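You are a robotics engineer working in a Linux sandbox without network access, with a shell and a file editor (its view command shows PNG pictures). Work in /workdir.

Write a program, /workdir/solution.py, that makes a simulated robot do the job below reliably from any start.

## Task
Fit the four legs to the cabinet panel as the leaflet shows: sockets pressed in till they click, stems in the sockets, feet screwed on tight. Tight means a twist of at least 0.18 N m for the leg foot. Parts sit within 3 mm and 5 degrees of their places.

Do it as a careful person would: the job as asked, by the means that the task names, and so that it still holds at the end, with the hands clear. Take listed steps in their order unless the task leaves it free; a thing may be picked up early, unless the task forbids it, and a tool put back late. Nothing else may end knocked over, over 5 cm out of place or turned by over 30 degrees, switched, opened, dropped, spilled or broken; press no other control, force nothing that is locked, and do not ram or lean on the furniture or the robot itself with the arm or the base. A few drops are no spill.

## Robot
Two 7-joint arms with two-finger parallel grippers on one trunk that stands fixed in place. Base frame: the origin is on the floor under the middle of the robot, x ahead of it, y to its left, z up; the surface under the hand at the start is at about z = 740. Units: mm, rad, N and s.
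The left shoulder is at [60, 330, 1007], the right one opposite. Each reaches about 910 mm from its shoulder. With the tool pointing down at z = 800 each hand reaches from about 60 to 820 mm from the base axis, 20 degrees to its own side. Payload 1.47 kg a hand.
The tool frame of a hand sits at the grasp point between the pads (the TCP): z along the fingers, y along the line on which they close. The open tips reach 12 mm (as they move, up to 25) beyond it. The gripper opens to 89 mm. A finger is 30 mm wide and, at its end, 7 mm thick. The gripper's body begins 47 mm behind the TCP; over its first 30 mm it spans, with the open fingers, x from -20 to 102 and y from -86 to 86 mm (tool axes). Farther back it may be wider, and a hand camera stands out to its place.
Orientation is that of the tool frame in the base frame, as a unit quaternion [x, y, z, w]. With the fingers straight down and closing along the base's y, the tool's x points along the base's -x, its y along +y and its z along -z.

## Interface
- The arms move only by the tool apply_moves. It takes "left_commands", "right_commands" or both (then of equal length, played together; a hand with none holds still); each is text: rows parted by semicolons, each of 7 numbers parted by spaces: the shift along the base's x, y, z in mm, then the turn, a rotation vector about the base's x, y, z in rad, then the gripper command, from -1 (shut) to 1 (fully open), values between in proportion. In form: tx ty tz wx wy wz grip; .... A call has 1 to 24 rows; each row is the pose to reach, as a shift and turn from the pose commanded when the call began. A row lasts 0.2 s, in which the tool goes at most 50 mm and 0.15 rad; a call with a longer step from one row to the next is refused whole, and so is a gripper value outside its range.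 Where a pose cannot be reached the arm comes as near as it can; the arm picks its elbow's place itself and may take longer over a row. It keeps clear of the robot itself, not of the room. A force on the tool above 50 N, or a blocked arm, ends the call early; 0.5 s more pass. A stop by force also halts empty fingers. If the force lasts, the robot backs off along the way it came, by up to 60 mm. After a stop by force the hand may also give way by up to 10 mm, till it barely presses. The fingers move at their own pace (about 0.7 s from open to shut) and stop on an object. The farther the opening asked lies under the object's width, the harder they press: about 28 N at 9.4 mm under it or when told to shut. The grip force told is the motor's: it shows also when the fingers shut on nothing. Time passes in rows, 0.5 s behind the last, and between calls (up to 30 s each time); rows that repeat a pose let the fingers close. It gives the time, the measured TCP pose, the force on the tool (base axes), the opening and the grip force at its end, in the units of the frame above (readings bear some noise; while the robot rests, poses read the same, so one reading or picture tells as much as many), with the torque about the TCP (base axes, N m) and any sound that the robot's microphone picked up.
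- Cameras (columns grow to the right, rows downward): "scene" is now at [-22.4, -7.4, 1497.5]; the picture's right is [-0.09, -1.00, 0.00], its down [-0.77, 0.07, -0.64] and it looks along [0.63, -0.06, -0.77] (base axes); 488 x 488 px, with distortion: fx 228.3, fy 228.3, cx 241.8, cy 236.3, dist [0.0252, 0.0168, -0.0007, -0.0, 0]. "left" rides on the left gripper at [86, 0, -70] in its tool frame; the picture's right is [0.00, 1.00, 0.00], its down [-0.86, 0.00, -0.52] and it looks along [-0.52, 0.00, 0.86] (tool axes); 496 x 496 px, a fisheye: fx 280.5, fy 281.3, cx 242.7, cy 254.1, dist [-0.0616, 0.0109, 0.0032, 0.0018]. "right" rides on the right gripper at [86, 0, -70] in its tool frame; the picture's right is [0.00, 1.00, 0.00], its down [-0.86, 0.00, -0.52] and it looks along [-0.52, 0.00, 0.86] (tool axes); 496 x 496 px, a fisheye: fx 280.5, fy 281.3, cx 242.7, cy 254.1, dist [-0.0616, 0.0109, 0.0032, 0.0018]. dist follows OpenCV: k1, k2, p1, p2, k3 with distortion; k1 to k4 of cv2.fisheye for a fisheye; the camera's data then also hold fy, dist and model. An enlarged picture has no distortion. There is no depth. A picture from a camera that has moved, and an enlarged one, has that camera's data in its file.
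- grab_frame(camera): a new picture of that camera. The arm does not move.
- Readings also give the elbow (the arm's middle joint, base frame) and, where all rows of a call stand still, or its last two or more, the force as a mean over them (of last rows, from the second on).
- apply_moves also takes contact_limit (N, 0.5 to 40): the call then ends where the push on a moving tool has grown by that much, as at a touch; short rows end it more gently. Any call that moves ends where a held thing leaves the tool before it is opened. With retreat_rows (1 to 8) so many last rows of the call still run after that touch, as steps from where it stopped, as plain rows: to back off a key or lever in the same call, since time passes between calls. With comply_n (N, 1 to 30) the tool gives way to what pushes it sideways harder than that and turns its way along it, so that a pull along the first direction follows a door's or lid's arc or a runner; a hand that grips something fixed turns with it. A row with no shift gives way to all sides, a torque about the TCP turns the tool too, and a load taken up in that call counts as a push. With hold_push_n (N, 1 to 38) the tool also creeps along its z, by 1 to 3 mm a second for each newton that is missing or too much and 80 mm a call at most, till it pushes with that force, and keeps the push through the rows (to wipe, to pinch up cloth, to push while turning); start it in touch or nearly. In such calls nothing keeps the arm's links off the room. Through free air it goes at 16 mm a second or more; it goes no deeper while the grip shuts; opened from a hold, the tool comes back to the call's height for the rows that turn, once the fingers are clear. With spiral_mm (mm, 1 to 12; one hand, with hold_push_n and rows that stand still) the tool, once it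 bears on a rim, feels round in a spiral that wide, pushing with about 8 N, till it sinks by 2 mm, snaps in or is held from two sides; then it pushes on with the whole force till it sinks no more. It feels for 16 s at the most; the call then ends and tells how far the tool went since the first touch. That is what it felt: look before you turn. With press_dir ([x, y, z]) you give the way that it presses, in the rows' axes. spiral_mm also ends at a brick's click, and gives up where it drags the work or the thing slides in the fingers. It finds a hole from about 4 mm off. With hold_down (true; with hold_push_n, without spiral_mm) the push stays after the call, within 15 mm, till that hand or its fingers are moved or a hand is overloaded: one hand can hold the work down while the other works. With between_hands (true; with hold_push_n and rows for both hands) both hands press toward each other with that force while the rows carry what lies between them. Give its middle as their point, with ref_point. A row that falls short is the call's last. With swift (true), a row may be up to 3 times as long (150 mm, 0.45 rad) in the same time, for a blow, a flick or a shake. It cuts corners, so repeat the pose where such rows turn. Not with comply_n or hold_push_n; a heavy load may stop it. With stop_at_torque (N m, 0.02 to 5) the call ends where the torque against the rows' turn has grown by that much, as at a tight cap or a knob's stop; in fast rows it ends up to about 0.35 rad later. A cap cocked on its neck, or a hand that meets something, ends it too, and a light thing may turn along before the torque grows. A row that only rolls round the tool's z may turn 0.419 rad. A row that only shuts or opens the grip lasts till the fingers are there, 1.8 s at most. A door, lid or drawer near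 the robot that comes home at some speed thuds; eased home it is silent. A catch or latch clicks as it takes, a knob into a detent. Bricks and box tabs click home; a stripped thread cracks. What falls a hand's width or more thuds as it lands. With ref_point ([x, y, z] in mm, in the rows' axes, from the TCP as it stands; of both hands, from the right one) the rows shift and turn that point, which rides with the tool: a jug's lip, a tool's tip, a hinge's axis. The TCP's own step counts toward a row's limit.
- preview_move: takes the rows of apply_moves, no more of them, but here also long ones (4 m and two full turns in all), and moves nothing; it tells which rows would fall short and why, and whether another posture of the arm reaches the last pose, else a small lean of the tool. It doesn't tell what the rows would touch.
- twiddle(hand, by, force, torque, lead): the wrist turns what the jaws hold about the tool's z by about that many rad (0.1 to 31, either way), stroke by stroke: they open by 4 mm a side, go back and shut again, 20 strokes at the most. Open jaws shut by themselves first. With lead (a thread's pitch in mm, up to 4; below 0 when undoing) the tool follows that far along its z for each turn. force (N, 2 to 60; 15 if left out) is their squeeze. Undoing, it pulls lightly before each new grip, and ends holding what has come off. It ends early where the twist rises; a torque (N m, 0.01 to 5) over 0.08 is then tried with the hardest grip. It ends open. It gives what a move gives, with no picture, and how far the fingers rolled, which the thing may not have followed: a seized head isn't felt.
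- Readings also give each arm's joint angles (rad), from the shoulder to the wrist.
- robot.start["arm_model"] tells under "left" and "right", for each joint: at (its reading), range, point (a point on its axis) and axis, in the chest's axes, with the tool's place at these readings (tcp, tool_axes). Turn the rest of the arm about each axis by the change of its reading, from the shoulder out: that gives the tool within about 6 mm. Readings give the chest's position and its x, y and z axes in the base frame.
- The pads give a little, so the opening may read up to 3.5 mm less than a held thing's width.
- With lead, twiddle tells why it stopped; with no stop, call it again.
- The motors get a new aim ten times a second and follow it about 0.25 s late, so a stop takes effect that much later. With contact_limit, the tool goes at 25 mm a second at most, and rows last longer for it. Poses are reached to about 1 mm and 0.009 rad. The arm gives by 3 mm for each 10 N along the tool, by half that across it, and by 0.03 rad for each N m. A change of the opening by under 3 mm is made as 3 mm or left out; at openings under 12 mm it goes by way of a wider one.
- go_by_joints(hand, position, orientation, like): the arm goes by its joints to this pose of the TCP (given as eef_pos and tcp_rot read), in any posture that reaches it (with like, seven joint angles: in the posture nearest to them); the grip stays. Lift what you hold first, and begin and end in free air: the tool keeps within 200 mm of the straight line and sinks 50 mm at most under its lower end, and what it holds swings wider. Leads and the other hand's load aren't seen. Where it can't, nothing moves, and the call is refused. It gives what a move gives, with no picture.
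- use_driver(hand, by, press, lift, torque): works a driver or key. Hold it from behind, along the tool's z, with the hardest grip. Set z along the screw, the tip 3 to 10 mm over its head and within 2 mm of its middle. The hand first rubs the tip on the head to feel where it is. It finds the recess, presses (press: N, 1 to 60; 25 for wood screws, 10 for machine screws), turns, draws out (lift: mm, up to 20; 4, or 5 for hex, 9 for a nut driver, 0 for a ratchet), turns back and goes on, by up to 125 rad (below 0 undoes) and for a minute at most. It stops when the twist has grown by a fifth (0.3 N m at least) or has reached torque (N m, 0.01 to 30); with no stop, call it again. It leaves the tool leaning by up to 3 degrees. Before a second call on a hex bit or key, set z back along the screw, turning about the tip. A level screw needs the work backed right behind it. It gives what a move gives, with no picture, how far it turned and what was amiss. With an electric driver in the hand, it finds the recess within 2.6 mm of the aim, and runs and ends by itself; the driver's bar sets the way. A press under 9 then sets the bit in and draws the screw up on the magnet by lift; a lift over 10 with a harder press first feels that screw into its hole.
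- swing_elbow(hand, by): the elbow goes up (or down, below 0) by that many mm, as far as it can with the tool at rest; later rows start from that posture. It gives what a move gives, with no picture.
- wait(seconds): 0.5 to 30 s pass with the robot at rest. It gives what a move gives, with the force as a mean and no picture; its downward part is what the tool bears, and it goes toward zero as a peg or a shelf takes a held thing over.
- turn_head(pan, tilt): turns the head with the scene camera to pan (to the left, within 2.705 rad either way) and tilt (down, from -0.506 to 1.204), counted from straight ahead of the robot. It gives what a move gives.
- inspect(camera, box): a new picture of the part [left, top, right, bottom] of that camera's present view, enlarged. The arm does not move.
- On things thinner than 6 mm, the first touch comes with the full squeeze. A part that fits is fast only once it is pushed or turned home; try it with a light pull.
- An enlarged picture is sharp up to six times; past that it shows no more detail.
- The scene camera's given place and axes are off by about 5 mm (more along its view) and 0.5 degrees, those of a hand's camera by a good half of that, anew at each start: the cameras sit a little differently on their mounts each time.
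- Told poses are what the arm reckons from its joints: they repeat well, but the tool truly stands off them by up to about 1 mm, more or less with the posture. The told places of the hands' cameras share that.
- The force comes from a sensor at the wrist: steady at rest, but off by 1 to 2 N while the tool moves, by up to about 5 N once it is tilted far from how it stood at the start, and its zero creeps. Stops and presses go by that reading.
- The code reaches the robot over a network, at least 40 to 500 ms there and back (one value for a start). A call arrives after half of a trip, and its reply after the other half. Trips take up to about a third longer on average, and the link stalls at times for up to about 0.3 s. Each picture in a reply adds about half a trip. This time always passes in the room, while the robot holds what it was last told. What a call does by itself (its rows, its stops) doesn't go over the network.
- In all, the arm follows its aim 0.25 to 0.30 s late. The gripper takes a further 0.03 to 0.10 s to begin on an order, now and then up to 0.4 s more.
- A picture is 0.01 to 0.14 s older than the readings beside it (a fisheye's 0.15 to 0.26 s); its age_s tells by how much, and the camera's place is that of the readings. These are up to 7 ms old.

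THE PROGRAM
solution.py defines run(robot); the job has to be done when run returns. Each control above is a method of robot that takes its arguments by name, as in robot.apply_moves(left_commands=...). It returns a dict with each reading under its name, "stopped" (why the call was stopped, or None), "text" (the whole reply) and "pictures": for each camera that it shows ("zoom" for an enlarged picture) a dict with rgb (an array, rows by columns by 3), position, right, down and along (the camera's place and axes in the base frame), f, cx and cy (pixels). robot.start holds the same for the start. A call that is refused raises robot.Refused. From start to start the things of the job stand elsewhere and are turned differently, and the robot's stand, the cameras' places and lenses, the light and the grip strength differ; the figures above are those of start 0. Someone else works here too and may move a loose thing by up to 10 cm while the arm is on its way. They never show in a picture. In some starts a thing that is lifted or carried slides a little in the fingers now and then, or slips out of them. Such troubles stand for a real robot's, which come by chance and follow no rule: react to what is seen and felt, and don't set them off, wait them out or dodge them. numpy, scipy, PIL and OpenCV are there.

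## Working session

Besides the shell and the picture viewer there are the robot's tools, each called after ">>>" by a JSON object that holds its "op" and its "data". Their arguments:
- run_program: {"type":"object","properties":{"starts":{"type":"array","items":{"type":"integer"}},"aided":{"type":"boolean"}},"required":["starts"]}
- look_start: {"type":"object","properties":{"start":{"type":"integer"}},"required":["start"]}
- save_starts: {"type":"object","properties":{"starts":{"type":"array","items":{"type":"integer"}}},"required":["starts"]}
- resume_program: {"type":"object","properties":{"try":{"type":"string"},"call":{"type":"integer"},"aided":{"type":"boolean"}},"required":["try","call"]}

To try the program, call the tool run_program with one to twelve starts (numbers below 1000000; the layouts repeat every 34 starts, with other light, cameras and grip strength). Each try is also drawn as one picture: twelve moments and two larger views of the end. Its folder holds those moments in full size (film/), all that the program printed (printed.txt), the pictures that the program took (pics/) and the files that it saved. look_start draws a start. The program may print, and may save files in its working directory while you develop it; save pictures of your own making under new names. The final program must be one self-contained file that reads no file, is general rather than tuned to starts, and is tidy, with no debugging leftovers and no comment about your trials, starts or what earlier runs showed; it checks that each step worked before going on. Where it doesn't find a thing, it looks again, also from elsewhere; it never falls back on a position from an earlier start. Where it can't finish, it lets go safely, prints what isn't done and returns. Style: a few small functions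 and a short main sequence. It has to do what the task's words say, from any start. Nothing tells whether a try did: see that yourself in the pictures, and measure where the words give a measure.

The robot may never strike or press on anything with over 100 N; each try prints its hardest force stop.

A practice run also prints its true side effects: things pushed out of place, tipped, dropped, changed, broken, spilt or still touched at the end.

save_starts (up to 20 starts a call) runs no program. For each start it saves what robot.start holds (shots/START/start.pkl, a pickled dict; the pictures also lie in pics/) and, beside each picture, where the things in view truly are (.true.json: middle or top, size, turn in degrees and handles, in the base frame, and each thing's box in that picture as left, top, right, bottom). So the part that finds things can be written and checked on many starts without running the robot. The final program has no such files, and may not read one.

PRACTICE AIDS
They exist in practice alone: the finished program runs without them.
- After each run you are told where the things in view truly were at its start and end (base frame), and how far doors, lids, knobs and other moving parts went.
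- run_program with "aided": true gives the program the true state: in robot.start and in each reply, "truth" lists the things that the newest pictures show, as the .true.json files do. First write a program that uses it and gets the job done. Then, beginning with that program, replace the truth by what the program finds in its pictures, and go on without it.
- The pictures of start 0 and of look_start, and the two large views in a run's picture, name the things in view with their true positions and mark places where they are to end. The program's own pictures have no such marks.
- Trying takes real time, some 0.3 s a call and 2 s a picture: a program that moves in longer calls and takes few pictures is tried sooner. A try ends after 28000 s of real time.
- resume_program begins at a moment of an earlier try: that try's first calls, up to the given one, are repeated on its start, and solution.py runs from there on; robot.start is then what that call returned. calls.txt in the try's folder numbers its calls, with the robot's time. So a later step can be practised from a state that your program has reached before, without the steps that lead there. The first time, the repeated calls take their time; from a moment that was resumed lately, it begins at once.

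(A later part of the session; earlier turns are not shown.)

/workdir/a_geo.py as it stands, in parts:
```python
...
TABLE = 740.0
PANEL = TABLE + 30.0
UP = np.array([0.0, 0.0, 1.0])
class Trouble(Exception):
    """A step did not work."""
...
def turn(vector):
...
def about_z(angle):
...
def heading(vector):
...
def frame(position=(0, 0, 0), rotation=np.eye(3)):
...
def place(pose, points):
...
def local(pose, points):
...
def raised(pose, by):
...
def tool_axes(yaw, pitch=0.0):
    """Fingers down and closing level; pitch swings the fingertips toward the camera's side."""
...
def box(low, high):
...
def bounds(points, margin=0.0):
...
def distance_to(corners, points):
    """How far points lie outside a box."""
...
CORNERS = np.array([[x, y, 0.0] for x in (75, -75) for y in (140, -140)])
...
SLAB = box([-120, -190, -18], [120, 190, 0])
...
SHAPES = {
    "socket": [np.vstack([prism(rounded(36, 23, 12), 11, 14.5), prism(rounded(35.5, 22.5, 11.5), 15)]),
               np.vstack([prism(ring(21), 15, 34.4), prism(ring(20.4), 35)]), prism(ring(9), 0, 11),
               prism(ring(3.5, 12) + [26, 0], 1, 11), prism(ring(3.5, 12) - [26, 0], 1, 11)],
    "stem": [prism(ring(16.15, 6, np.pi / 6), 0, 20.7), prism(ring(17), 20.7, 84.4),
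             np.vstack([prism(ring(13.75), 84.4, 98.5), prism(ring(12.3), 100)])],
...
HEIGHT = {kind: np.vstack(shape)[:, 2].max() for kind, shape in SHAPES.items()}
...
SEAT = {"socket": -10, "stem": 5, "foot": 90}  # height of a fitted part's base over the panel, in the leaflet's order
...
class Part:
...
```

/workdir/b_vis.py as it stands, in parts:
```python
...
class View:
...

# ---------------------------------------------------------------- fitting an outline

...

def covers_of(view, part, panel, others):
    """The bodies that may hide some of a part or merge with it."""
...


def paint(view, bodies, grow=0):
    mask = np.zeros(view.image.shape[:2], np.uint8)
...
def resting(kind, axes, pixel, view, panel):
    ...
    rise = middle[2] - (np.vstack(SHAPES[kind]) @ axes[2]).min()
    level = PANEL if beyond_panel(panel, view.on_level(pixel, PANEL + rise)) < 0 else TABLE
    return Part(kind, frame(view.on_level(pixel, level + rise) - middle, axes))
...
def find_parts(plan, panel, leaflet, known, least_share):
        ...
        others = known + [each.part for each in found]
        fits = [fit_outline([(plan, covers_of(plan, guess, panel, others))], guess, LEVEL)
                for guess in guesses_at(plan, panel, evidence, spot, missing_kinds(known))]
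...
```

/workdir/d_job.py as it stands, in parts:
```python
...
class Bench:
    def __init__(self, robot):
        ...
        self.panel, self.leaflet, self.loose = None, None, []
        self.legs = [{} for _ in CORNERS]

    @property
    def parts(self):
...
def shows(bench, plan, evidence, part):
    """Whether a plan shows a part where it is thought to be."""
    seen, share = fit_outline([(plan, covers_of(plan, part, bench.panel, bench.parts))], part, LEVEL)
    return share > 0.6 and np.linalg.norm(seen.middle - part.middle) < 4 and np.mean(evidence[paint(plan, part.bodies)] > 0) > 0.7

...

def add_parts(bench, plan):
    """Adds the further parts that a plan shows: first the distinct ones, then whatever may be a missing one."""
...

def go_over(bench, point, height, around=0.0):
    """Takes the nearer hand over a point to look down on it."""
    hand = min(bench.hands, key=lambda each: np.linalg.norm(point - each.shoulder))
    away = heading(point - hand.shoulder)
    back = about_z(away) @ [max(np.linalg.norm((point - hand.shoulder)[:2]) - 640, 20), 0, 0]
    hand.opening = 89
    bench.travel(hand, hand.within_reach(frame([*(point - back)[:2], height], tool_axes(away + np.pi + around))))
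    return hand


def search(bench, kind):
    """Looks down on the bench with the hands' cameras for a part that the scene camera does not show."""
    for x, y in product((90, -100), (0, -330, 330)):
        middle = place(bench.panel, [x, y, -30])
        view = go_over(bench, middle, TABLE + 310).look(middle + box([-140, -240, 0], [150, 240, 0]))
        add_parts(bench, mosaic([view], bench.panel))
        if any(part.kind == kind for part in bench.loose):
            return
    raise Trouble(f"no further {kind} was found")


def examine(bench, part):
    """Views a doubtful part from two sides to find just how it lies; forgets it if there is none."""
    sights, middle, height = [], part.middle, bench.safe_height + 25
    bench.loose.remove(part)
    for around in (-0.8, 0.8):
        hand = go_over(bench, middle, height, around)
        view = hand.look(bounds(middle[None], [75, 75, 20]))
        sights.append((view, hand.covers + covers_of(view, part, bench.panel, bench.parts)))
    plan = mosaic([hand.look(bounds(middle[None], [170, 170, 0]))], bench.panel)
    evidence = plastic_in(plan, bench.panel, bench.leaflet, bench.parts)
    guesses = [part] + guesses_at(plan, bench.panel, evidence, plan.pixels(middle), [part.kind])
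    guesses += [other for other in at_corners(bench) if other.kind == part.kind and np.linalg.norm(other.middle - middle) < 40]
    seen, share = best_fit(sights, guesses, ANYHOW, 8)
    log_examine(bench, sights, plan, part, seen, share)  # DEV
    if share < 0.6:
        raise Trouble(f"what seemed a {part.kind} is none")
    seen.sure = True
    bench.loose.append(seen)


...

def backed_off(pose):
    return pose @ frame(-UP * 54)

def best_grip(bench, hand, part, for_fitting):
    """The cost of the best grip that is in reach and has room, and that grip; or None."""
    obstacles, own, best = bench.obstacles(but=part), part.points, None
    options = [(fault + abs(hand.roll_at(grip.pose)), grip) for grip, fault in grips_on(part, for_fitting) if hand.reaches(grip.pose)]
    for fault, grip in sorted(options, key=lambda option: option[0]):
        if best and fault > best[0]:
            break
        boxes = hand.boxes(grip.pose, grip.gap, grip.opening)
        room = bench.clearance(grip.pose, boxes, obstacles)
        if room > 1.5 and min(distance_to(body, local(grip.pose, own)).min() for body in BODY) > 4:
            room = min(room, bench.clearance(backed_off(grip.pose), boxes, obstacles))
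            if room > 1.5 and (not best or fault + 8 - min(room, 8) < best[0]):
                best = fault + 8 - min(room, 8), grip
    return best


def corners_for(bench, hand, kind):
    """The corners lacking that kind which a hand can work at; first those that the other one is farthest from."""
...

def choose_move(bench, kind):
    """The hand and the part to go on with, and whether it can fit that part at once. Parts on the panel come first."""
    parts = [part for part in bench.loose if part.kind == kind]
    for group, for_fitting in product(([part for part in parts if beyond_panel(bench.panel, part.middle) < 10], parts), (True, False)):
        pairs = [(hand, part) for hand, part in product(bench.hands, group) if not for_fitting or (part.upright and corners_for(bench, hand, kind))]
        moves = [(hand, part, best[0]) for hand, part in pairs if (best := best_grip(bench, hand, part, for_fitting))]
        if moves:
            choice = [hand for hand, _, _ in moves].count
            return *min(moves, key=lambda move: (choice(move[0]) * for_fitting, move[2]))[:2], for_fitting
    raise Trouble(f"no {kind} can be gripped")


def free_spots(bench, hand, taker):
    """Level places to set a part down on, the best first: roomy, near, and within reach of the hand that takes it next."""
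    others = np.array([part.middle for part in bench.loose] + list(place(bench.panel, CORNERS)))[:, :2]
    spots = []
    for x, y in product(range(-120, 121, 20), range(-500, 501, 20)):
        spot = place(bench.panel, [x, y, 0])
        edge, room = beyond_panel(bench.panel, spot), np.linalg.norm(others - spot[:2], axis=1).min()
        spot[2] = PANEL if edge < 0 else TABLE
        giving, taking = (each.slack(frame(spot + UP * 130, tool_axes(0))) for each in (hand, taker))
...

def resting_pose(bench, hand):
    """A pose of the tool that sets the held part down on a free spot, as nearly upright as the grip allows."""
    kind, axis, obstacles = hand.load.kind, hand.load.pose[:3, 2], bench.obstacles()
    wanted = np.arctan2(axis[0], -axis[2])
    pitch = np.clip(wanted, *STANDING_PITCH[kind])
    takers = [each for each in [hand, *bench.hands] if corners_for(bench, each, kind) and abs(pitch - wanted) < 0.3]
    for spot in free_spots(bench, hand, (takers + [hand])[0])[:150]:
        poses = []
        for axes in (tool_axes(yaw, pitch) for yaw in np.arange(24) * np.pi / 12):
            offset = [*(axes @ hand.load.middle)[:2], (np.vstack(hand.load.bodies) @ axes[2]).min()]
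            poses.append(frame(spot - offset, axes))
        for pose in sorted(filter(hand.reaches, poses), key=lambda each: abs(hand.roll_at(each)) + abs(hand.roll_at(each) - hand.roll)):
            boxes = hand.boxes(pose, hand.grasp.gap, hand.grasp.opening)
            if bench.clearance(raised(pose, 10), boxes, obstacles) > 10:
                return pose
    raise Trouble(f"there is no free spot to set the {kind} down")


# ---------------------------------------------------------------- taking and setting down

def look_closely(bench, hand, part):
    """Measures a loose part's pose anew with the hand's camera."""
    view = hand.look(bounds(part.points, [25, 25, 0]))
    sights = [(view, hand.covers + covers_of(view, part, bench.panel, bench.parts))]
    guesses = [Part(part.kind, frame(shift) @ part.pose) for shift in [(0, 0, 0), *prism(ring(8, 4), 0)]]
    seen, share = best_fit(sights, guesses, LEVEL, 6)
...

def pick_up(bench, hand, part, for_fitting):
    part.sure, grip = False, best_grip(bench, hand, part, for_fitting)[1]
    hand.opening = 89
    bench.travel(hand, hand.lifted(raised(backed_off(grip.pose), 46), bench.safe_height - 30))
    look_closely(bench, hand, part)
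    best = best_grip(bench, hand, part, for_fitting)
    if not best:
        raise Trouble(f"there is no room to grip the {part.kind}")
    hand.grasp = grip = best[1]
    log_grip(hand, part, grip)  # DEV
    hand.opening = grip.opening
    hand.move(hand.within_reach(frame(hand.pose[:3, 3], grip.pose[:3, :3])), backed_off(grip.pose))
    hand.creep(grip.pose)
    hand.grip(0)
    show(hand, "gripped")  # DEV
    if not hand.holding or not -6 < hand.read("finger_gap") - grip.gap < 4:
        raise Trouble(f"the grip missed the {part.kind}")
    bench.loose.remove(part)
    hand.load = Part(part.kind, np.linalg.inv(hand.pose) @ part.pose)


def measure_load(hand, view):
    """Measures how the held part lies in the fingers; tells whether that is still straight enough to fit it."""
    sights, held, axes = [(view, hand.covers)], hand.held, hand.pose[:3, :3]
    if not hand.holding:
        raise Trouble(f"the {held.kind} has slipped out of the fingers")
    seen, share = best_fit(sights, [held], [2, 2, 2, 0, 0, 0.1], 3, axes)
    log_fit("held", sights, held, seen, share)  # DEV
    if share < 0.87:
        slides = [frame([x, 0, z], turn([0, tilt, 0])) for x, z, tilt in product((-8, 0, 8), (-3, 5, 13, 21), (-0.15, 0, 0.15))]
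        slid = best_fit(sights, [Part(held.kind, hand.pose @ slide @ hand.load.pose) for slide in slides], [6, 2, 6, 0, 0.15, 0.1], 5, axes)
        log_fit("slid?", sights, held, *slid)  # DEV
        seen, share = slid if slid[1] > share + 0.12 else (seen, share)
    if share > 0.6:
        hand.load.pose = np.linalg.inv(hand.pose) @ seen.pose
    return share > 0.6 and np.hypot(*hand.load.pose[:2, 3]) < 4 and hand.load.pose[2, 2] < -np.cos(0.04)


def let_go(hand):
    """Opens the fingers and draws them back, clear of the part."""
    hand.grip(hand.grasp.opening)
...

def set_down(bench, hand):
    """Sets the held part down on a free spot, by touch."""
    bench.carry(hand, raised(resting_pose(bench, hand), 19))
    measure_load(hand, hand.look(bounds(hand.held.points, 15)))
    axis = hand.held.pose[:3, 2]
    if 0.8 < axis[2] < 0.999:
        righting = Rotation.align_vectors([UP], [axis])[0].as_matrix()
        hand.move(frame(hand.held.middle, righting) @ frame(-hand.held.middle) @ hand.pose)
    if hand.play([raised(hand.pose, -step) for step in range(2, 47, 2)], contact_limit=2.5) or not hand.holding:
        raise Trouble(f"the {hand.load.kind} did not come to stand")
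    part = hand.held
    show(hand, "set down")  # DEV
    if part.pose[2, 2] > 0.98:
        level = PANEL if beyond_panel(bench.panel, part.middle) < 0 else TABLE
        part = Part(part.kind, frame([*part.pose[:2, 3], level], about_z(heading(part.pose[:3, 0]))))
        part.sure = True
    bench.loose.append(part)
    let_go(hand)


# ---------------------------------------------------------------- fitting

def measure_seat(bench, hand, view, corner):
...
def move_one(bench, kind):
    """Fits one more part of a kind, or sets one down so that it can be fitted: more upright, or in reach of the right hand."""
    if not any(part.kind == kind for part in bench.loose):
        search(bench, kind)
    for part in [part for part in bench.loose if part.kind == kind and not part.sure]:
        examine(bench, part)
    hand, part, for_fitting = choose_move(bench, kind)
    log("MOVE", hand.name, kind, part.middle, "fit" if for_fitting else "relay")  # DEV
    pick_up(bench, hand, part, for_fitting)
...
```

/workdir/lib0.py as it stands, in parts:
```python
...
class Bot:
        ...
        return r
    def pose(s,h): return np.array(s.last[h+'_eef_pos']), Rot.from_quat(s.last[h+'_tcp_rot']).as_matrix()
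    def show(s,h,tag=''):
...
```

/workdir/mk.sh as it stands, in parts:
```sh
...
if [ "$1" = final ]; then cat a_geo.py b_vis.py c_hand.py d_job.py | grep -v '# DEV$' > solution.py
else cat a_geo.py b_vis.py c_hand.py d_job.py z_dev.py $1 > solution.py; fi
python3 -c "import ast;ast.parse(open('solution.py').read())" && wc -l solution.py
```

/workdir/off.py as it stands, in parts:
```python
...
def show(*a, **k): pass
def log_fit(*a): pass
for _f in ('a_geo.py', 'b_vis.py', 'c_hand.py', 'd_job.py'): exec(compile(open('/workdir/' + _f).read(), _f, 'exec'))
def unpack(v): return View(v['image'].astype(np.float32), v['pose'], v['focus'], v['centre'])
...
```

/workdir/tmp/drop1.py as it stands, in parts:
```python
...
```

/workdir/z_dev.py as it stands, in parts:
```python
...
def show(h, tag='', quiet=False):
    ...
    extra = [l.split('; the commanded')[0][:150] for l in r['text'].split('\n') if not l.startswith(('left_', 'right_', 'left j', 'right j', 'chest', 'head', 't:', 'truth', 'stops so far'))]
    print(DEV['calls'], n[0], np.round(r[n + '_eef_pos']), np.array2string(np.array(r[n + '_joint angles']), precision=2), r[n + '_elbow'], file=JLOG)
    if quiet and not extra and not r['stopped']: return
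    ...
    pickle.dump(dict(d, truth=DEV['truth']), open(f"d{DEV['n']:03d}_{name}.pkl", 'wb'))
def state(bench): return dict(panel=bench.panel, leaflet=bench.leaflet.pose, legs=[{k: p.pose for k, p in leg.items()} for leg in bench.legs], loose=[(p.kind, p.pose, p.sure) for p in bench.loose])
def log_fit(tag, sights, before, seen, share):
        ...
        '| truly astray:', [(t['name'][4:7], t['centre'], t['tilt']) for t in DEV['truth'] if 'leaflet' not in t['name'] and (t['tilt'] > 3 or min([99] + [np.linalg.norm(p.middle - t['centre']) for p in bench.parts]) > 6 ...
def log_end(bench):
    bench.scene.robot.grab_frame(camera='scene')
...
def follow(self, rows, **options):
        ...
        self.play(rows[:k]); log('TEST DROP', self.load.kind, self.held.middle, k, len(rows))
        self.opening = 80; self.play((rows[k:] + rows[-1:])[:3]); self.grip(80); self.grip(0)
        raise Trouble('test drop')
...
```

View /workdir/tmp/m.png

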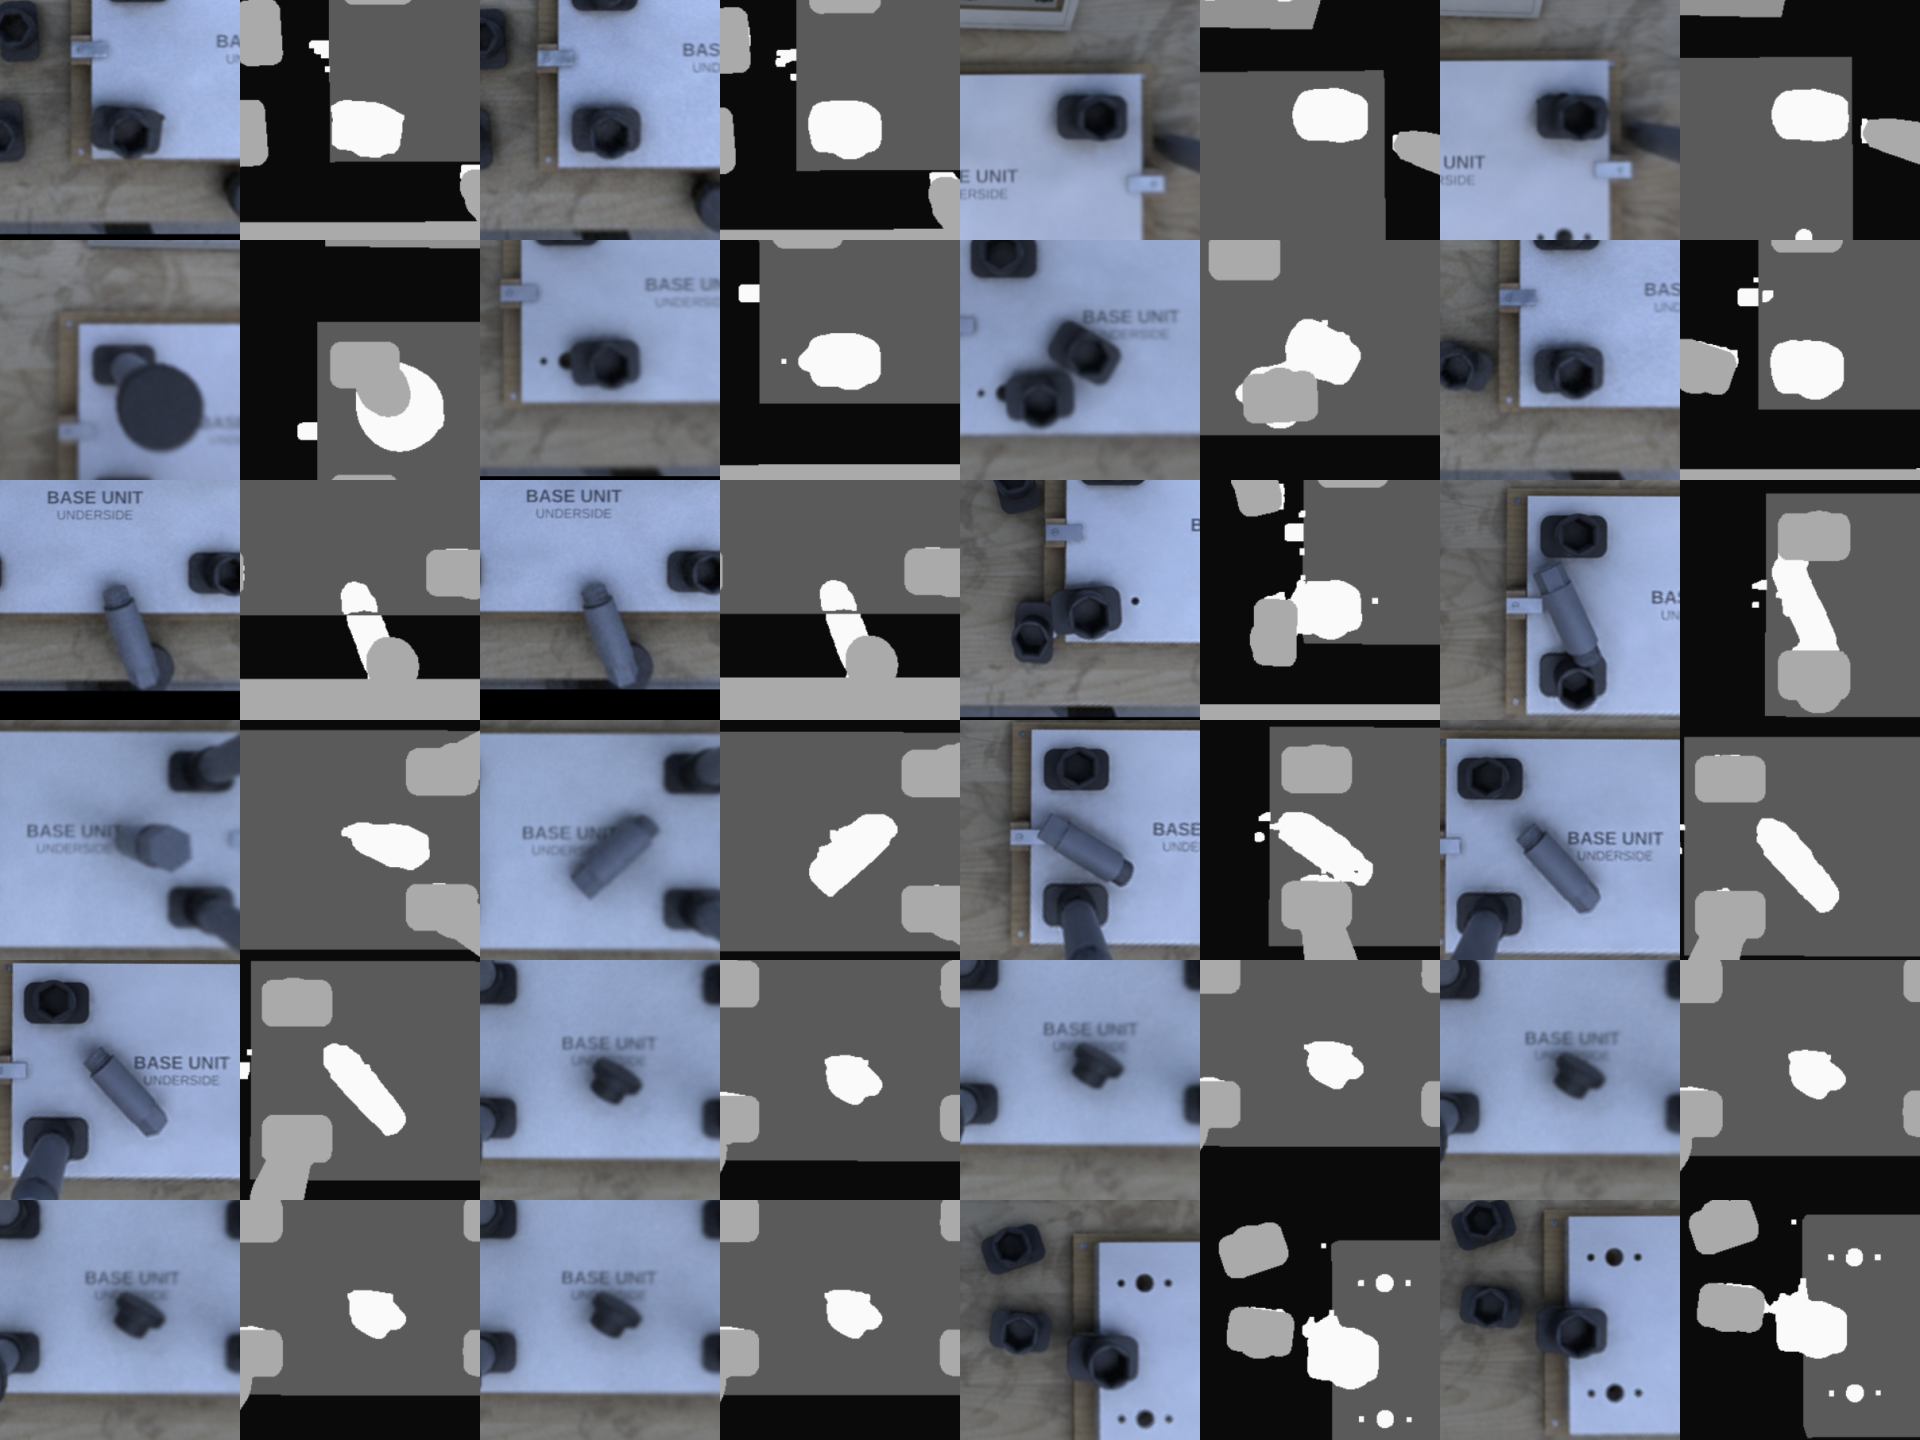

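```bash
cd /workdir && cat > tmp/ed.py <<'EOF'
def sub(f, old, new, count=1):
    s=open(f).read()
    assert s.count(old)>=1, (f, old[:60])
    open(f,'w').write(s.replace(old,new,count))
def between(f, start, end, new):
    s=open(f).read()
    i=s.index(start); j=s.index(end,i) if end else len(s)
    open(f,'w').write(s[:i]+new+s[j:])
EOF
python3 - <<'EOF'
exec(open('tmp/ed.py').read())
J='d_job.py'
sub(J,'''        self.legs = [{} for _ in CORNERS]
''','''        self.legs = [{} for _ in CORNERS]
        self.grips_tried = []
''')
between(J,'def add_parts(','def backed_off(','''def go_over(bench, point, height, around=0.0):
    """Takes the nearer hand over a point to look down on it."""
    hand = min(bench.hands, key=lambda each: np.linalg.norm(point - each.shoulder))
    away = heading(point - hand.shoulder)
    back = about_z(away) @ [max(np.linalg.norm((point - hand.shoulder)[:2]) - 620, 20), 0, 0]
    hand.opening = 89
    bench.travel(hand, hand.within_reach(frame([*(point - back)[:2], height], tool_axes(away + np.pi + around))))
    return hand


def examine(bench, point):
    """Views the place round a point from three sides, and adds the further part that lies there; tells whether there is one."""
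    sights, plans = [], []
    for around in (-1.4, 0, 1.4):
        hand = go_over(bench, point, max(bench.safe_height, point[2] + 110) + 25, around)
        view = hand.look(bounds(point[None], [85, 85, 20]))
        sights.append((view, hand.covers + covers_of(view, point, bench.panel, bench.parts)))
        plans.append(mosaic([hand.look(bounds(point[None], [210, 210, 0]))], bench.panel))
        plans[-1].image = plastic_in(plans[-1], bench.panel, bench.leaflet, bench.parts) * ~paint(plans[-1], hand.covers, 2)
    started = [part for part in at_corners(bench) if np.linalg.norm(part.middle - point) < 80]
    best = max(pose_from(sights, plans, kind, point, [part for part in started if part.kind == kind]) for kind in missing_kinds(bench.parts))
    log_examine(bench, sights, plans, point, best)  # DEV
    if best.share < 0.68 or best.score < 1200:
        return False
    bench.loose.append(best.part.straightened() if best.part.upright else best.part)
    return True


def add_parts(bench, plan, blanks):
    """Examines the places where a plan shows plastic that is not accounted for; blanks are those that held nothing."""
    most = len(blanks) + 3
    while missing_kinds(bench.parts) and len(blanks) < most:
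        evidence = plastic_in(plan, bench.panel, bench.leaflet, bench.loose)
        doubtful = [part for part in at_corners(bench) if shows(bench, plan, evidence, part)]
        doubtful += [find.part for find in find_parts(plan, bench.panel, bench.leaflet, bench.parts, 0.35)]
        points = [part.middle for part in doubtful if all(np.linalg.norm(part.middle - blank) > 30 for blank in blanks)]
        if not points:
            return
        if not examine(bench, points[0]):
            blanks.append(points[0])


def survey(bench):
    """Finds the leaflet and the loose parts with the scene camera, and what that does not show with the hands' cameras."""
    bench.park()
    thirds = [place(bench.panel, box([-215, y - 220, -30], [340, y + 220, 70])) for y in (-410, 0, 410)]
    plan, blanks = mosaic([bench.scene.picture(bench.eye, third) for third in thirds], bench.panel), []
    if not bench.leaflet:
        bench.leaflet = find_leaflet(plan, bench.panel)
        bench.loose = [find.part for find in find_parts(plan, bench.panel, bench.leaflet, [], 0.6) if find.part.upright and find.share > 0.8]
    evidence = plastic_in(plan, bench.panel, bench.leaflet)
    bench.loose = [part for part in bench.loose if shows(bench, plan, evidence, part)]
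    log_survey(bench, plan)  # DEV
    add_parts(bench, plan, blanks)
    for x, y in product((90, -100), (0, -330, 330)):
        if missing_kinds(bench.parts):
            middle = place(bench.panel, [x, y, -30])
            view = go_over(bench, middle, TABLE + 310).look(middle + box([-140, -240, 0], [150, 240, 0]))
            log_search(bench, view)  # DEV
            add_parts(bench, mosaic([view], bench.panel), blanks)


# ---------------------------------------------------------------- choosing a move

Grip = namedtuple("Grip", "pose gap opening")  # the tool's pose, and the width between the fingers when shut and open
SECTIONS = {"socket": [(22, 42), (13, 46), (13, 72)], "stem": [(65, 34), (50, 34)], "foot": [(24, 52), (9, 36), (4, 36)]}  # height, width
FITTING_BITE = {"socket": 4, "stem": 19, "foot": 18}  # how far the tips pass the first section when a part is taken to be fitted
STANDING_PITCH = {"socket": (-0.3, 1.05), "stem": (-0.6, 1.25), "foot": (-0.3, 1.1)}  # the tool's, with which a part is easily stood up


def grips_on(part, for_fitting):
    """Grips across a part's axis, each with what speaks against it. To be fitted, a part is taken along its axis."""
    kind, yaws = part.kind, np.arange(24) * np.pi / 12
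    if kind == "socket":
        yaws = yaws[6::12] if for_fitting else yaws[::3]
    elif not part.upright:
        yaws += heading(part.pose[2, :2])
    holds = [(SECTIONS[kind][0], FITTING_BITE[kind])] if for_fitting else list(product(SECTIONS[kind], (18, 12, 8, 4)))
    for yaw, pitch in product(yaws, [0] if for_fitting else np.arange(-28, 28) * np.pi / 28):
        axes, tipped = part.pose[:3, :3] @ tool_axes(yaw, pitch), abs(pitch - np.clip(pitch, *STANDING_PITCH[kind]))
        if axes[2, 2] < -0.65 and abs(axes[2, 1]) < 0.5:
            fault = 24 * tipped + 8 * np.arccos(min(-axes[2, 2], 1)) + 3 * abs(pitch) + 10 * abs(axes[2, 1])
            for ((height, gap), bite), spare in product(holds, (22, 9)):
                point = place(part.pose, UP * height) - axes[:, 2] * (tip_reach(gap) - bite)
                lever = abs((height - HEIGHT[kind] / 2) * np.sin(pitch))
                yield Grip(frame(point, axes), gap, min(gap + spare, 89)), fault + 0.2 * lever - 0.5 * bite - 0.25 * spare


def closes_on(grip, points):
    """Whether the fingers meet a part at the width meant, with the hand's body clear of it."""
    points = local(grip.pose, points)
    between = points[(np.abs(points[:, 0]) < 16) & (points[:, 2] < tip_reach(grip.gap) + 1.5), 1]
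    return abs(2 * np.abs(between).max(initial=0) - grip.gap) < 2 and min(distance_to(body, points).min() for body in BODY) > 4


''')
between(J,'def best_grip(','def corners_for(','''def best_grip(bench, hand, part, for_fitting):
    """The cost of the best grip that is in reach and has room, and that grip; or None. One tried before costs more."""
    obstacles, own, best = bench.obstacles(but=part), part.points, None
    options = [(fault + abs(hand.roll_at(grip.pose)), grip) for grip, fault in grips_on(part, for_fitting)]
    for fault, grip in sorted(options, key=lambda option: option[0]):
        if best and fault > best[0]:
            break
        stops = (grip.pose, backed_off(grip.pose))
        if hand.reaches(grip.pose) and closes_on(grip, own):
            room = min(bench.clearance(stop, hand.boxes(grip.pose, grip.gap, grip.opening), obstacles) for stop in stops)
            cost = fault + 8 - min(room, 8) + 5 * sum(np.abs((grip.pose - other) * [25, 25, 25, 1]).max() < 8 for other in bench.grips_tried)
            if room > 1.5 and (not best or cost < best[0]):
                best = cost, grip
    return best


''')
between(J,'def choose_move(','def free_spots(','''def choose_move(bench, kind):
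    """The hand and the part to go on with, and whether it can fit that part at once.

    Parts on the panel come first; where none of the kind can be gripped, a neighbour is moved out of the way."""
    parts = [part for part in bench.loose if part.kind == kind]
    on_panel = [part for part in parts if beyond_panel(bench.panel, part.middle) < 10]
    neighbours = [other for other in bench.loose if other.kind != kind and any(np.linalg.norm(other.middle - part.middle) < 100 for part in parts)]
    for group, for_fitting in [*product((on_panel, parts), (True, False)), (neighbours, False)]:
        pairs = [(hand, part) for hand, part in product(bench.hands, group) if not for_fitting or (part.upright and corners_for(bench, hand, kind))]
        moves = [(hand, part, best[0] + beyond_panel(bench.panel, part.middle) / 30)
                 for hand, part in pairs if (best := best_grip(bench, hand, part, for_fitting))]
        if moves:
            choice = [hand for hand, _, _ in moves].count
            return *min(moves, key=lambda move: (choice(move[0]) * for_fitting, move[2]))[:2], for_fitting
    raise Trouble(f"no {kind} can be gripped" if parts else f"no further {kind} was found")


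''')
between(J,'def resting_pose(','# ---------------------------------------------------------------- taking','''def resting_pose(bench, hand):
    """A pose of the tool that sets the held part down on a free spot, as nearly upright as there is room for.

    A stem that cannot be stood up is laid flat. A part left tipped is turned so that it can be gripped again."""
    kind, axis, obstacles = hand.load.kind, hand.load.pose[:3, 2], bench.obstacles()
    upright = np.arctan2(axis[0], -axis[2])
    for least_room, tilt in product((9, 1), (0, 0.12, np.pi / 2, np.pi) if kind == "stem" else np.arange(0, 3.2, 0.1)):
        pitch = upright - np.copysign(tilt, upright)
        takers = [each for each in [hand, *bench.hands] if corners_for(bench, each, kind) and tilt < 0.3]
        for spot in free_spots(bench, hand, (takers + [hand])[0])[:60 * (-0.8 < pitch < 1.4)]:
            poses = []
            for yaw in np.arange(24) * np.pi / 12:
                axes = tool_axes(yaw, pitch)
                pose = frame(spot - [*(axes @ hand.load.middle)[:2], (np.vstack(hand.load.bodies) @ axes[2]).min()], axes)
                if hand.reaches(pose) and hand.slack(backed_off(pose)) > 0 and (tilt < 0.3 or hand.reaches(frame(pose[:3, 3], tool_axes(yaw)))):
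                    poses.append(pose)
            for pose in sorted(poses, key=lambda each: abs(hand.roll_at(each)) + abs(hand.roll_at(each) - hand.roll)):
                boxes = hand.boxes(pose, hand.grasp.gap, hand.grasp.opening)
                if all(bench.clearance(raised(stop, 8), boxes, obstacles) > least_room for stop in (pose, backed_off(pose))):
                    return pose
    raise Trouble(f"there is no free spot to set the {kind} down")


''')
sub(J,'covers_of(view, part, bench.panel, bench.parts))]\n    guesses = [Part','covers_of(view, part.middle, bench.panel, bench.parts))]\n    guesses = [Part')
sub(J,'''covers_of(plan, part, bench.panel, bench.parts))], part, LEVEL)''','''covers_of(plan, part.middle, bench.panel, others))], part, LEVEL)''')
sub(J,'''    """Whether a plan shows a part where it is thought to be."""
''','''    """Whether a plan shows a part where it is thought to be."""
    others = [other for other in bench.parts if other is not part]
''')
between(J,'def pick_up(','def let_go(','''def pick_up(bench, hand, part, for_fitting):
    first = best_grip(bench, hand, part, for_fitting)[1]
    hand.opening = 89
    try:
        bench.travel(hand, hand.lifted(raised(backed_off(first.pose), 46), bench.safe_height - 30))
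        bench.loose.remove(part)
        look_closely(bench, hand, part)
        best = best_grip(bench, hand, part, for_fitting)
    finally:
        bench.grips_tried.append(first.pose)
    if not best:
        raise Trouble(f"there is no room to grip the {part.kind}")
    hand.grasp = grip = best[1]
    log_grip(hand, part, grip)  # DEV
    hand.opening = grip.opening
    hand.move(hand.within_reach(frame(hand.pose[:3, 3], grip.pose[:3, :3])), backed_off(grip.pose))
    hand.creep(grip.pose)
    hand.grip(0)
    show(hand, "gripped")  # DEV
    if not hand.holding or not -6 < hand.read("finger_gap") - grip.gap < 4:
        raise Trouble(f"the grip missed the {part.kind}")
    hand.load = Part(part.kind, np.linalg.inv(hand.pose) @ part.pose)


def slides_of(load):
    """The ways in which a held part may have slid and swung between the pads."""
    swings = [frame(UP * 12, turn([0, angle, 0])) @ frame(-UP * 12) for angle in (-0.8, -0.5, -0.2, 0, 0.2, 0.5, 0.8)]
    return [frame([x, 0, z]) @ swing @ load.pose for x, z, swing in product((-8, 0, 8), (-3, 6, 15, 24), swings)]


def measure_load(hand, view):
    """Measures how the held part lies in the fingers; tells whether that is still straight enough to fit it."""
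    sights, held, axes = [(view, hand.covers)], hand.held, hand.pose[:3, :3]
    if not hand.holding:
        raise Trouble(f"the {held.kind} has slipped out of the fingers")
    seen, share = best_fit(sights, [held], [2, 2, 2, 0, 0, 0.1], 3, axes)
    log_fit("held", sights, held, seen, share, hand)  # DEV
    if share < 0.87:
        slid = best_fit(sights, [Part(held.kind, hand.pose @ slide) for slide in slides_of(hand.load)], [6, 2, 6, 0, 0.15, 0.1], 5, axes)
        log_fit("slid?", sights, held, *slid, hand)  # DEV
        seen, share = slid if slid[1] > share + 0.12 else (seen, share)
    if share > 0.6:
        hand.load.pose = np.linalg.inv(hand.pose) @ seen.pose
    return share > 0.6 and np.hypot(*hand.load.pose[:2, 3]) < 4 and hand.load.pose[2, 2] < -np.cos(0.04)


''')
between(J,'def set_down(','# ---------------------------------------------------------------- fitting','''def set_down(bench, hand):
    """Sets the held part down on a free spot, by touch."""
    for _ in range(3):
        axis = hand.load.pose[:3, 2]
        bench.carry(hand, raised(resting_pose(bench, hand), 19))
        measure_load(hand, hand.look(bounds(hand.held.points, 20)))
        if hand.load.pose[:3, 2] @ axis > np.cos(0.07):
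            break
    if hand.play([raised(hand.pose, -step) for step in range(2, 47, 2)], contact_limit=2.5) or not hand.holding:
        raise Trouble(f"the {hand.load.kind} did not come to stand")
    part = hand.held
    show(hand, "set down")  # DEV
    let_go(hand)
    if part.pose[2, 2] > 0.98:
        part = part.straightened()
        part.pose[2, 3] = level_at(bench.panel, part.middle)
        bench.loose.append(part)
    elif not examine(bench, part.middle):
        raise Trouble(f"the {part.kind} has rolled away")


''')
between(J,'    if not any(part.kind == kind for part in bench.loose):\n        search','    hand, part, for_fitting = choose_move','')
sub(J,'log("MOVE", hand.name, kind,','log("MOVE", hand.name, part.kind,')
sub(J,'spot[2] = PANEL if edge < 0 else TABLE','spot[2] = level_at(bench.panel, spot)')

V='b_vis.py'
between(V,'def covers_of(','def paint(','''def level_at(panel, point):
    return PANEL if beyond_panel(panel, point) < 0 else TABLE


def covers_of(view, point, panel, others):
    """The bodies that may hide some of a part at a point, or merge with it."""
    behind = beyond_panel(panel, point) > 0 and (point - view.pose[:3, 3])[:2] @ (point - panel[:3, 3])[:2] > 0
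    return [body for other in others if np.linalg.norm(other.middle - point) < 260 for body in other.bodies[:3]] + [place(panel, SLAB)] * int(behind)


''')
sub(V,'covers_of(plan, guess, panel, others)','covers_of(plan, guess.middle, panel, others)')
sub(V,'level = PANEL if beyond_panel(panel, view.on_level(pixel, PANEL + rise)) < 0 else TABLE','level = level_at(panel, view.on_level(pixel, PANEL + rise))')
s=open('a_geo.py').read()
open('a_geo.py','w').write(s+'''
    def straightened(self):
        return Part.about(self.kind, self.middle, about_z(heading(self.pose[:3, 0])))
''')

Z='z_dev.py'
between(Z,'def state(bench)','def log_end(','''def state(bench): return dict(panel=bench.panel, leaflet=bench.leaflet.pose, legs=[{k: p.pose for k, p in leg.items()} for leg in bench.legs], loose=[(p.kind, p.pose, True) for p in bench.loose])
def log_fit(tag, sights, before, seen, share, hand=None):
    keep(tag.strip('?') + '_' + seen.kind, sights=[(pack(v), c) for v, c in sights], before=before.pose, seen=seen.pose, kind=seen.kind, hand=hand.pose if hand else None)
    log('  ' if tag != 'slid?' else '  !', tag, DEV['n'], seen.kind, seen.middle, 'moved', seen.middle - before.middle, 'tilt %.1f' % tilt_of(seen), 'share %.2f' % share, near_truth(seen))
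def log_examine(bench, sights, plans, point, best):
    seen = best.part
    keep('examine_' + seen.kind, sights=[(pack(v), c) for v, c in sights], plans=[dict(image=p.image.astype(np.int8), pose=p.pose, focus=p.focus, centre=p.centre) for p in plans], point=point, seen=seen.pose, kind=seen.kind, **state(bench))
    log('EXAMINE', DEV['n'], seen.kind, seen.middle, 'moved', seen.middle - point, 'tilt %.1f' % tilt_of(seen), 'share %.2f score %.0f' % (best.share, best.score), near_truth(seen))
def log_grip(hand, part, grip):
    a = grip.pose[:3, :3].T @ part.pose[:3, 2]
    log('   grip lean %.0f slope %.0f pitch %.0f roll %.1f gap %d/%d slack %.0f' % (np.degrees(np.arccos(min(-grip.pose[2, 2], 1))), np.degrees(np.arcsin(grip.pose[2, 1])), np.degrees(np.arctan2(a[0], -a[2])), hand.roll_at(grip.pose), grip.gap, grip.opening, hand.slack(grip.pose)), 'tips at', local(part.pose, place(grip.pose, UP * tip_reach(grip.gap))))
def log_search(bench, view):
    keep('search', view=pack(view), **state(bench)); log('SEARCH', DEV['n'])
def log_survey(bench, plan):
    keep('survey', view=pack(plan), **state(bench))
    log('SURVEY', DEV['n'], 'loose', len(bench.loose), 'all', len(bench.parts),
        '| unknown:', [(t['name'][4:7], t['centre'], t['tilt']) for t in DEV['truth'] if 'leaflet' not in t['name'] and min([99] + [np.linalg.norm(p.middle - t['centre']) for p in bench.parts]) > 6] or '')
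''')
sub(Z,'; self.grip(80); self.grip(0)','; self.grip(80)')
sub('off.py','def log_fit(*a): pass','def log_fit(*a): pass\nlog_examine=log_survey=log_search=log_grip=log_fit')
EOF
./mk.sh tmp/drop1.py
cat > tmp/t10.py <<'EOF'
import sys; sys.path.insert(0,'/workdir')
from off import *
# offline planning test: dropped parts in a real layout
class R: pass
robot=R(); robot.start=load('/workdir/shots/0/start.pkl')
d=load('/workdir/runs/021_start0/d083_survey.pkl')
bench=Bench(robot); bench.panel=d['panel']; bench.leaflet=Part('leaflet',d['leaflet'])
legs=[{k:Part(k,p) for k,p in leg.items()} for leg in d['legs']]
rng=np.random.default_rng(0)
for kind,(tip,side) in [(k,t) for k in TIPS for t in TIPS[k]]*2:
    order=list(SEAT)
    bench.legs=[{k:Part(k,bench.seat(c,k)) for k in order[:order.index(kind)+(c<2)]} for c in range(4)]
    xy=place(bench.panel,[rng.uniform(-150,150),rng.choice([-1,0,1])*rng.uniform(290,450),0])
    if abs(local(bench.panel,xy)[1])<10: xy=place(bench.panel,[rng.uniform(-60,60),rng.uniform(-40,40),0])
    axes=about_z(rng.uniform(0,6.3))@turn([np.radians(tip),0,0])@about_z(np.radians(side))
    rise=-(np.vstack(SHAPES[kind])@axes[2]).min()
    part=Part(kind,frame([*xy[:2],level_at(bench.panel,xy)+rise],axes)); bench.loose=[part]
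    t=time.process_time()
    try:
        hand,p,ff=choose_move(bench,kind)
        cost,grip=best_grip(bench,hand,p,ff); t1=time.process_time()
        a=grip.pose[:3,:3].T@part.pose[:3,2]
        msg='%s %s lean %.0f slope %.0f pitch %.0f gap %d/%d'%(hand.name,ff,np.degrees(np.arccos(min(-grip.pose[2,2],1))),np.degrees(np.arcsin(grip.pose[2,1])),np.degrees(np.arctan2(a[0],-a[2])),grip.gap,grip.opening)+' tips '+str(local(part.pose,place(grip.pose,UP*tip_reach(grip.gap))))
        if not ff:
            hand.reading=dict(robot.start); hand.reading[hand.name+'_eef_pos']=grip.pose[:3,3]; hand.reading[hand.name+'_tcp_rot']=Rotation.from_matrix(grip.pose[:3,:3]).as_quat()
            hand.reading[hand.name+'_joint angles']=[0]*6+[-hand.side*hand.roll_at(grip.pose)]
            hand.load=Part(kind,np.linalg.inv(grip.pose)@part.pose); hand.grasp=grip; bench.loose=[]
            put=resting_pose(bench,hand)
            msg+=' -> put %s lean %.0f tilt %.0f roll %.1f->%.1f'%(put[:3,3],np.degrees(np.arccos(min(-put[2,2],1))),np.degrees(np.arccos(np.clip((put@hand.load.pose)[2,2],-1,1))),hand.roll,hand.roll_at(put))
        print(kind,tip,part.middle.round(),msg,'%.1f+%.1fs'%(t1-t,time.process_time()-t1))
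    except Trouble as e: print(kind,tip,part.middle.round(),'TROUBLE',e,'%.1fs'%(time.process_time()-t))
EOF
python3 tmp/t10.py
```

```text
1368 solution.py
socket 0 [557. -24. 788.] right True lean 0 slope 0 pitch 0 gap 42/64 tips [ 0.  0. 18.] 0.0+0.0s
socket 180 [ 648. -456.  758.] right False lean 32 slope -0 pitch 148 gap 72/89 tips [-0.   4.3 19.8] -> put [ 616.  -455.7  766.6] lean 68 tilt 80 roll 1.0->1.9 0.5+1.5s
socket 38 [ 738. -346.  759.] right False lean 1 slope 0 pitch 39 gap 72/89 tips [ 0.  -5.   6.7] -> put [ 619.  -345.6  764. ] lean 21 tilt 17 roll 2.4->2.4 0.3+1.7s
socket 96 [489. 350. 763.] left False lean 32 slope 0 pitch 64 gap 72/89 tips [-0.  -7.2  9.5] -> put [608.3 356.2 764.1] lean 30 tilt 34 roll 0.4->1.1 0.1+2.9s
socket 127 [ 731. -374.  767.] right False lean 18 slope 0 pitch 109 gap 46/68 tips [-17.    0.   18.9] -> put [ 613.8 -376.   767.8] lean 75 tilt 34 roll -1.1->-1.9 0.1+0.4s
stem 0 [635. -37. 820.] right True lean 0 slope 0 pitch 0 gap 34/56 tips [ 0.  0. 46.] 0.0+0.0s
stem 90 [590. -19. 787.] right False lean 19 slope 0 pitch 71 gap 34/56 tips [ 0.  -3.8 48.7] -> put [601.    4.6 826.7] lean 71 tilt 0 roll -2.1->1.8 0.4+0.1s
stem 180 [580. 263. 790.] left False lean 45 slope -0 pitch 135 gap 34/56 tips [ 6.4 11.  62.7] -> put [615.9 274.9 794.4] lean 45 tilt 180 roll -0.5->-1.0 0.3+0.7s
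foot 0 [661. -14. 785.] right True lean 0 slope 0 pitch 0 gap 52/74 tips [0. 0. 6.] 0.1+0.0s
foot 180 [ 637. -390.  755.] right False lean 39 slope -0 pitch 141 gap 36/58 tips [-0.   2.5  7.1] -> put [ 601.3 -434.2  769.2] lean 67 tilt 74 roll 0.8->-1.8 1.8+1.8s
foot 67 [578. 381. 763.] left False lean 3 slope 0 pitch 64 gap 52/74 tips [  0.  -16.2  16.2] -> put [612.4 374.5 765.7] lean 64 tilt 0 roll 0.2->1.9 0.4+0.1s
foot 90 [669. -27. 796.] right False lean 0 slope 0 pitch 90 gap 52/74 tips [  0. -18.  24.] -> put [ 615.3 -330.1  769.5] lean 73 tilt 17 roll 0.5->-1.9 0.3+1.0s
socket 0 [ 729. -392.  758.] right True lean 0 slope 0 pitch 0 gap 42/64 tips [ 0.  0. 18.] 0.0+0.0s
socket 180 [ 601. -466.  758.] right False lean 32 slope 0 pitch 148 gap 72/89 tips [-0.  -4.3 19.8] -> put [ 609.4 -480.5  766.6] lean 68 tilt 80 roll -0.1->-1.9 0.5+1.6s
socket 38 [576. -39. 789.] right False lean 1 slope 0 pitch 39 gap 72/89 tips [ 0.  -5.   6.7] -> put [609.9 -49.  794. ] lean 21 tilt 17 roll 0.2->0.6 0.2+1.7s
socket 96 [679. -73. 793.] right False lean 25 slope 0 pitch 71 gap 72/89 tips [-0.  -7.6 10.4] -> put [608.  -65.1 794.5] lean 31 tilt 40 roll 1.2->1.2 0.1+3.0s
socket 127 [649. 298. 767.] left False lean 24 slope 0 pitch 103 gap 46/68 tips [-17.5  -0.   17. ] -> put [611.8 297.9 768.4] lean 68 tilt 34 roll 1.6->1.9 0.1+1.1s
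stem 0 [614. 309. 790.] left True lean 0 slope 0 pitch 0 gap 34/56 tips [ 0.  0. 46.] 0.0+0.0s
stem 90 [636.  -0. 787.] right False lean 6 slope 0 pitch 84 gap 34/56 tips [ 0.  -7.9 49.1] -> put [603.4   2.2 825.3] lean 77 tilt 7 roll -1.2->1.8 0.8+0.1s
stem 180 [699. 308. 790.] left False lean 45 slope -0 pitch 135 gap 34/56 tips [12.7  0.  62.7] -> put [615.8 314.9 794.4] lean 45 tilt 180 roll -1.3->-1.0 0.6+0.7s
foot 0 [677. 260. 755.] left True lean 0 slope 0 pitch 0 gap 52/74 tips [0. 0. 6.] 0.0+0.0s
foot 180 [742. 396. 755.] left False lean 39 slope -0 pitch 141 gap 36/58 tips [-0.   2.5  7.1] -> put [598.7 436.2 769.2] lean 67 tilt 74 roll -1.4->1.9 1.2+1.6s
foot 67 [ 736. -500.  763.] right False lean 4 slope 0 pitch 71 gap 52/74 tips [ -0.  -17.   18.1] -> put [ 614.3 -512.2  765.3] lean 71 tilt 0 roll 0.4->-1.9 0.4+0.1s
foot 90 [742. 377. 766.] left False lean 19 slope 0 pitch 71 gap 52/74 tips [  0.  -11.3  20. ] -> put [613.4 380.4 767.3] lean 71 tilt 0 roll 2.7->2.0 0.3+0.1s
```

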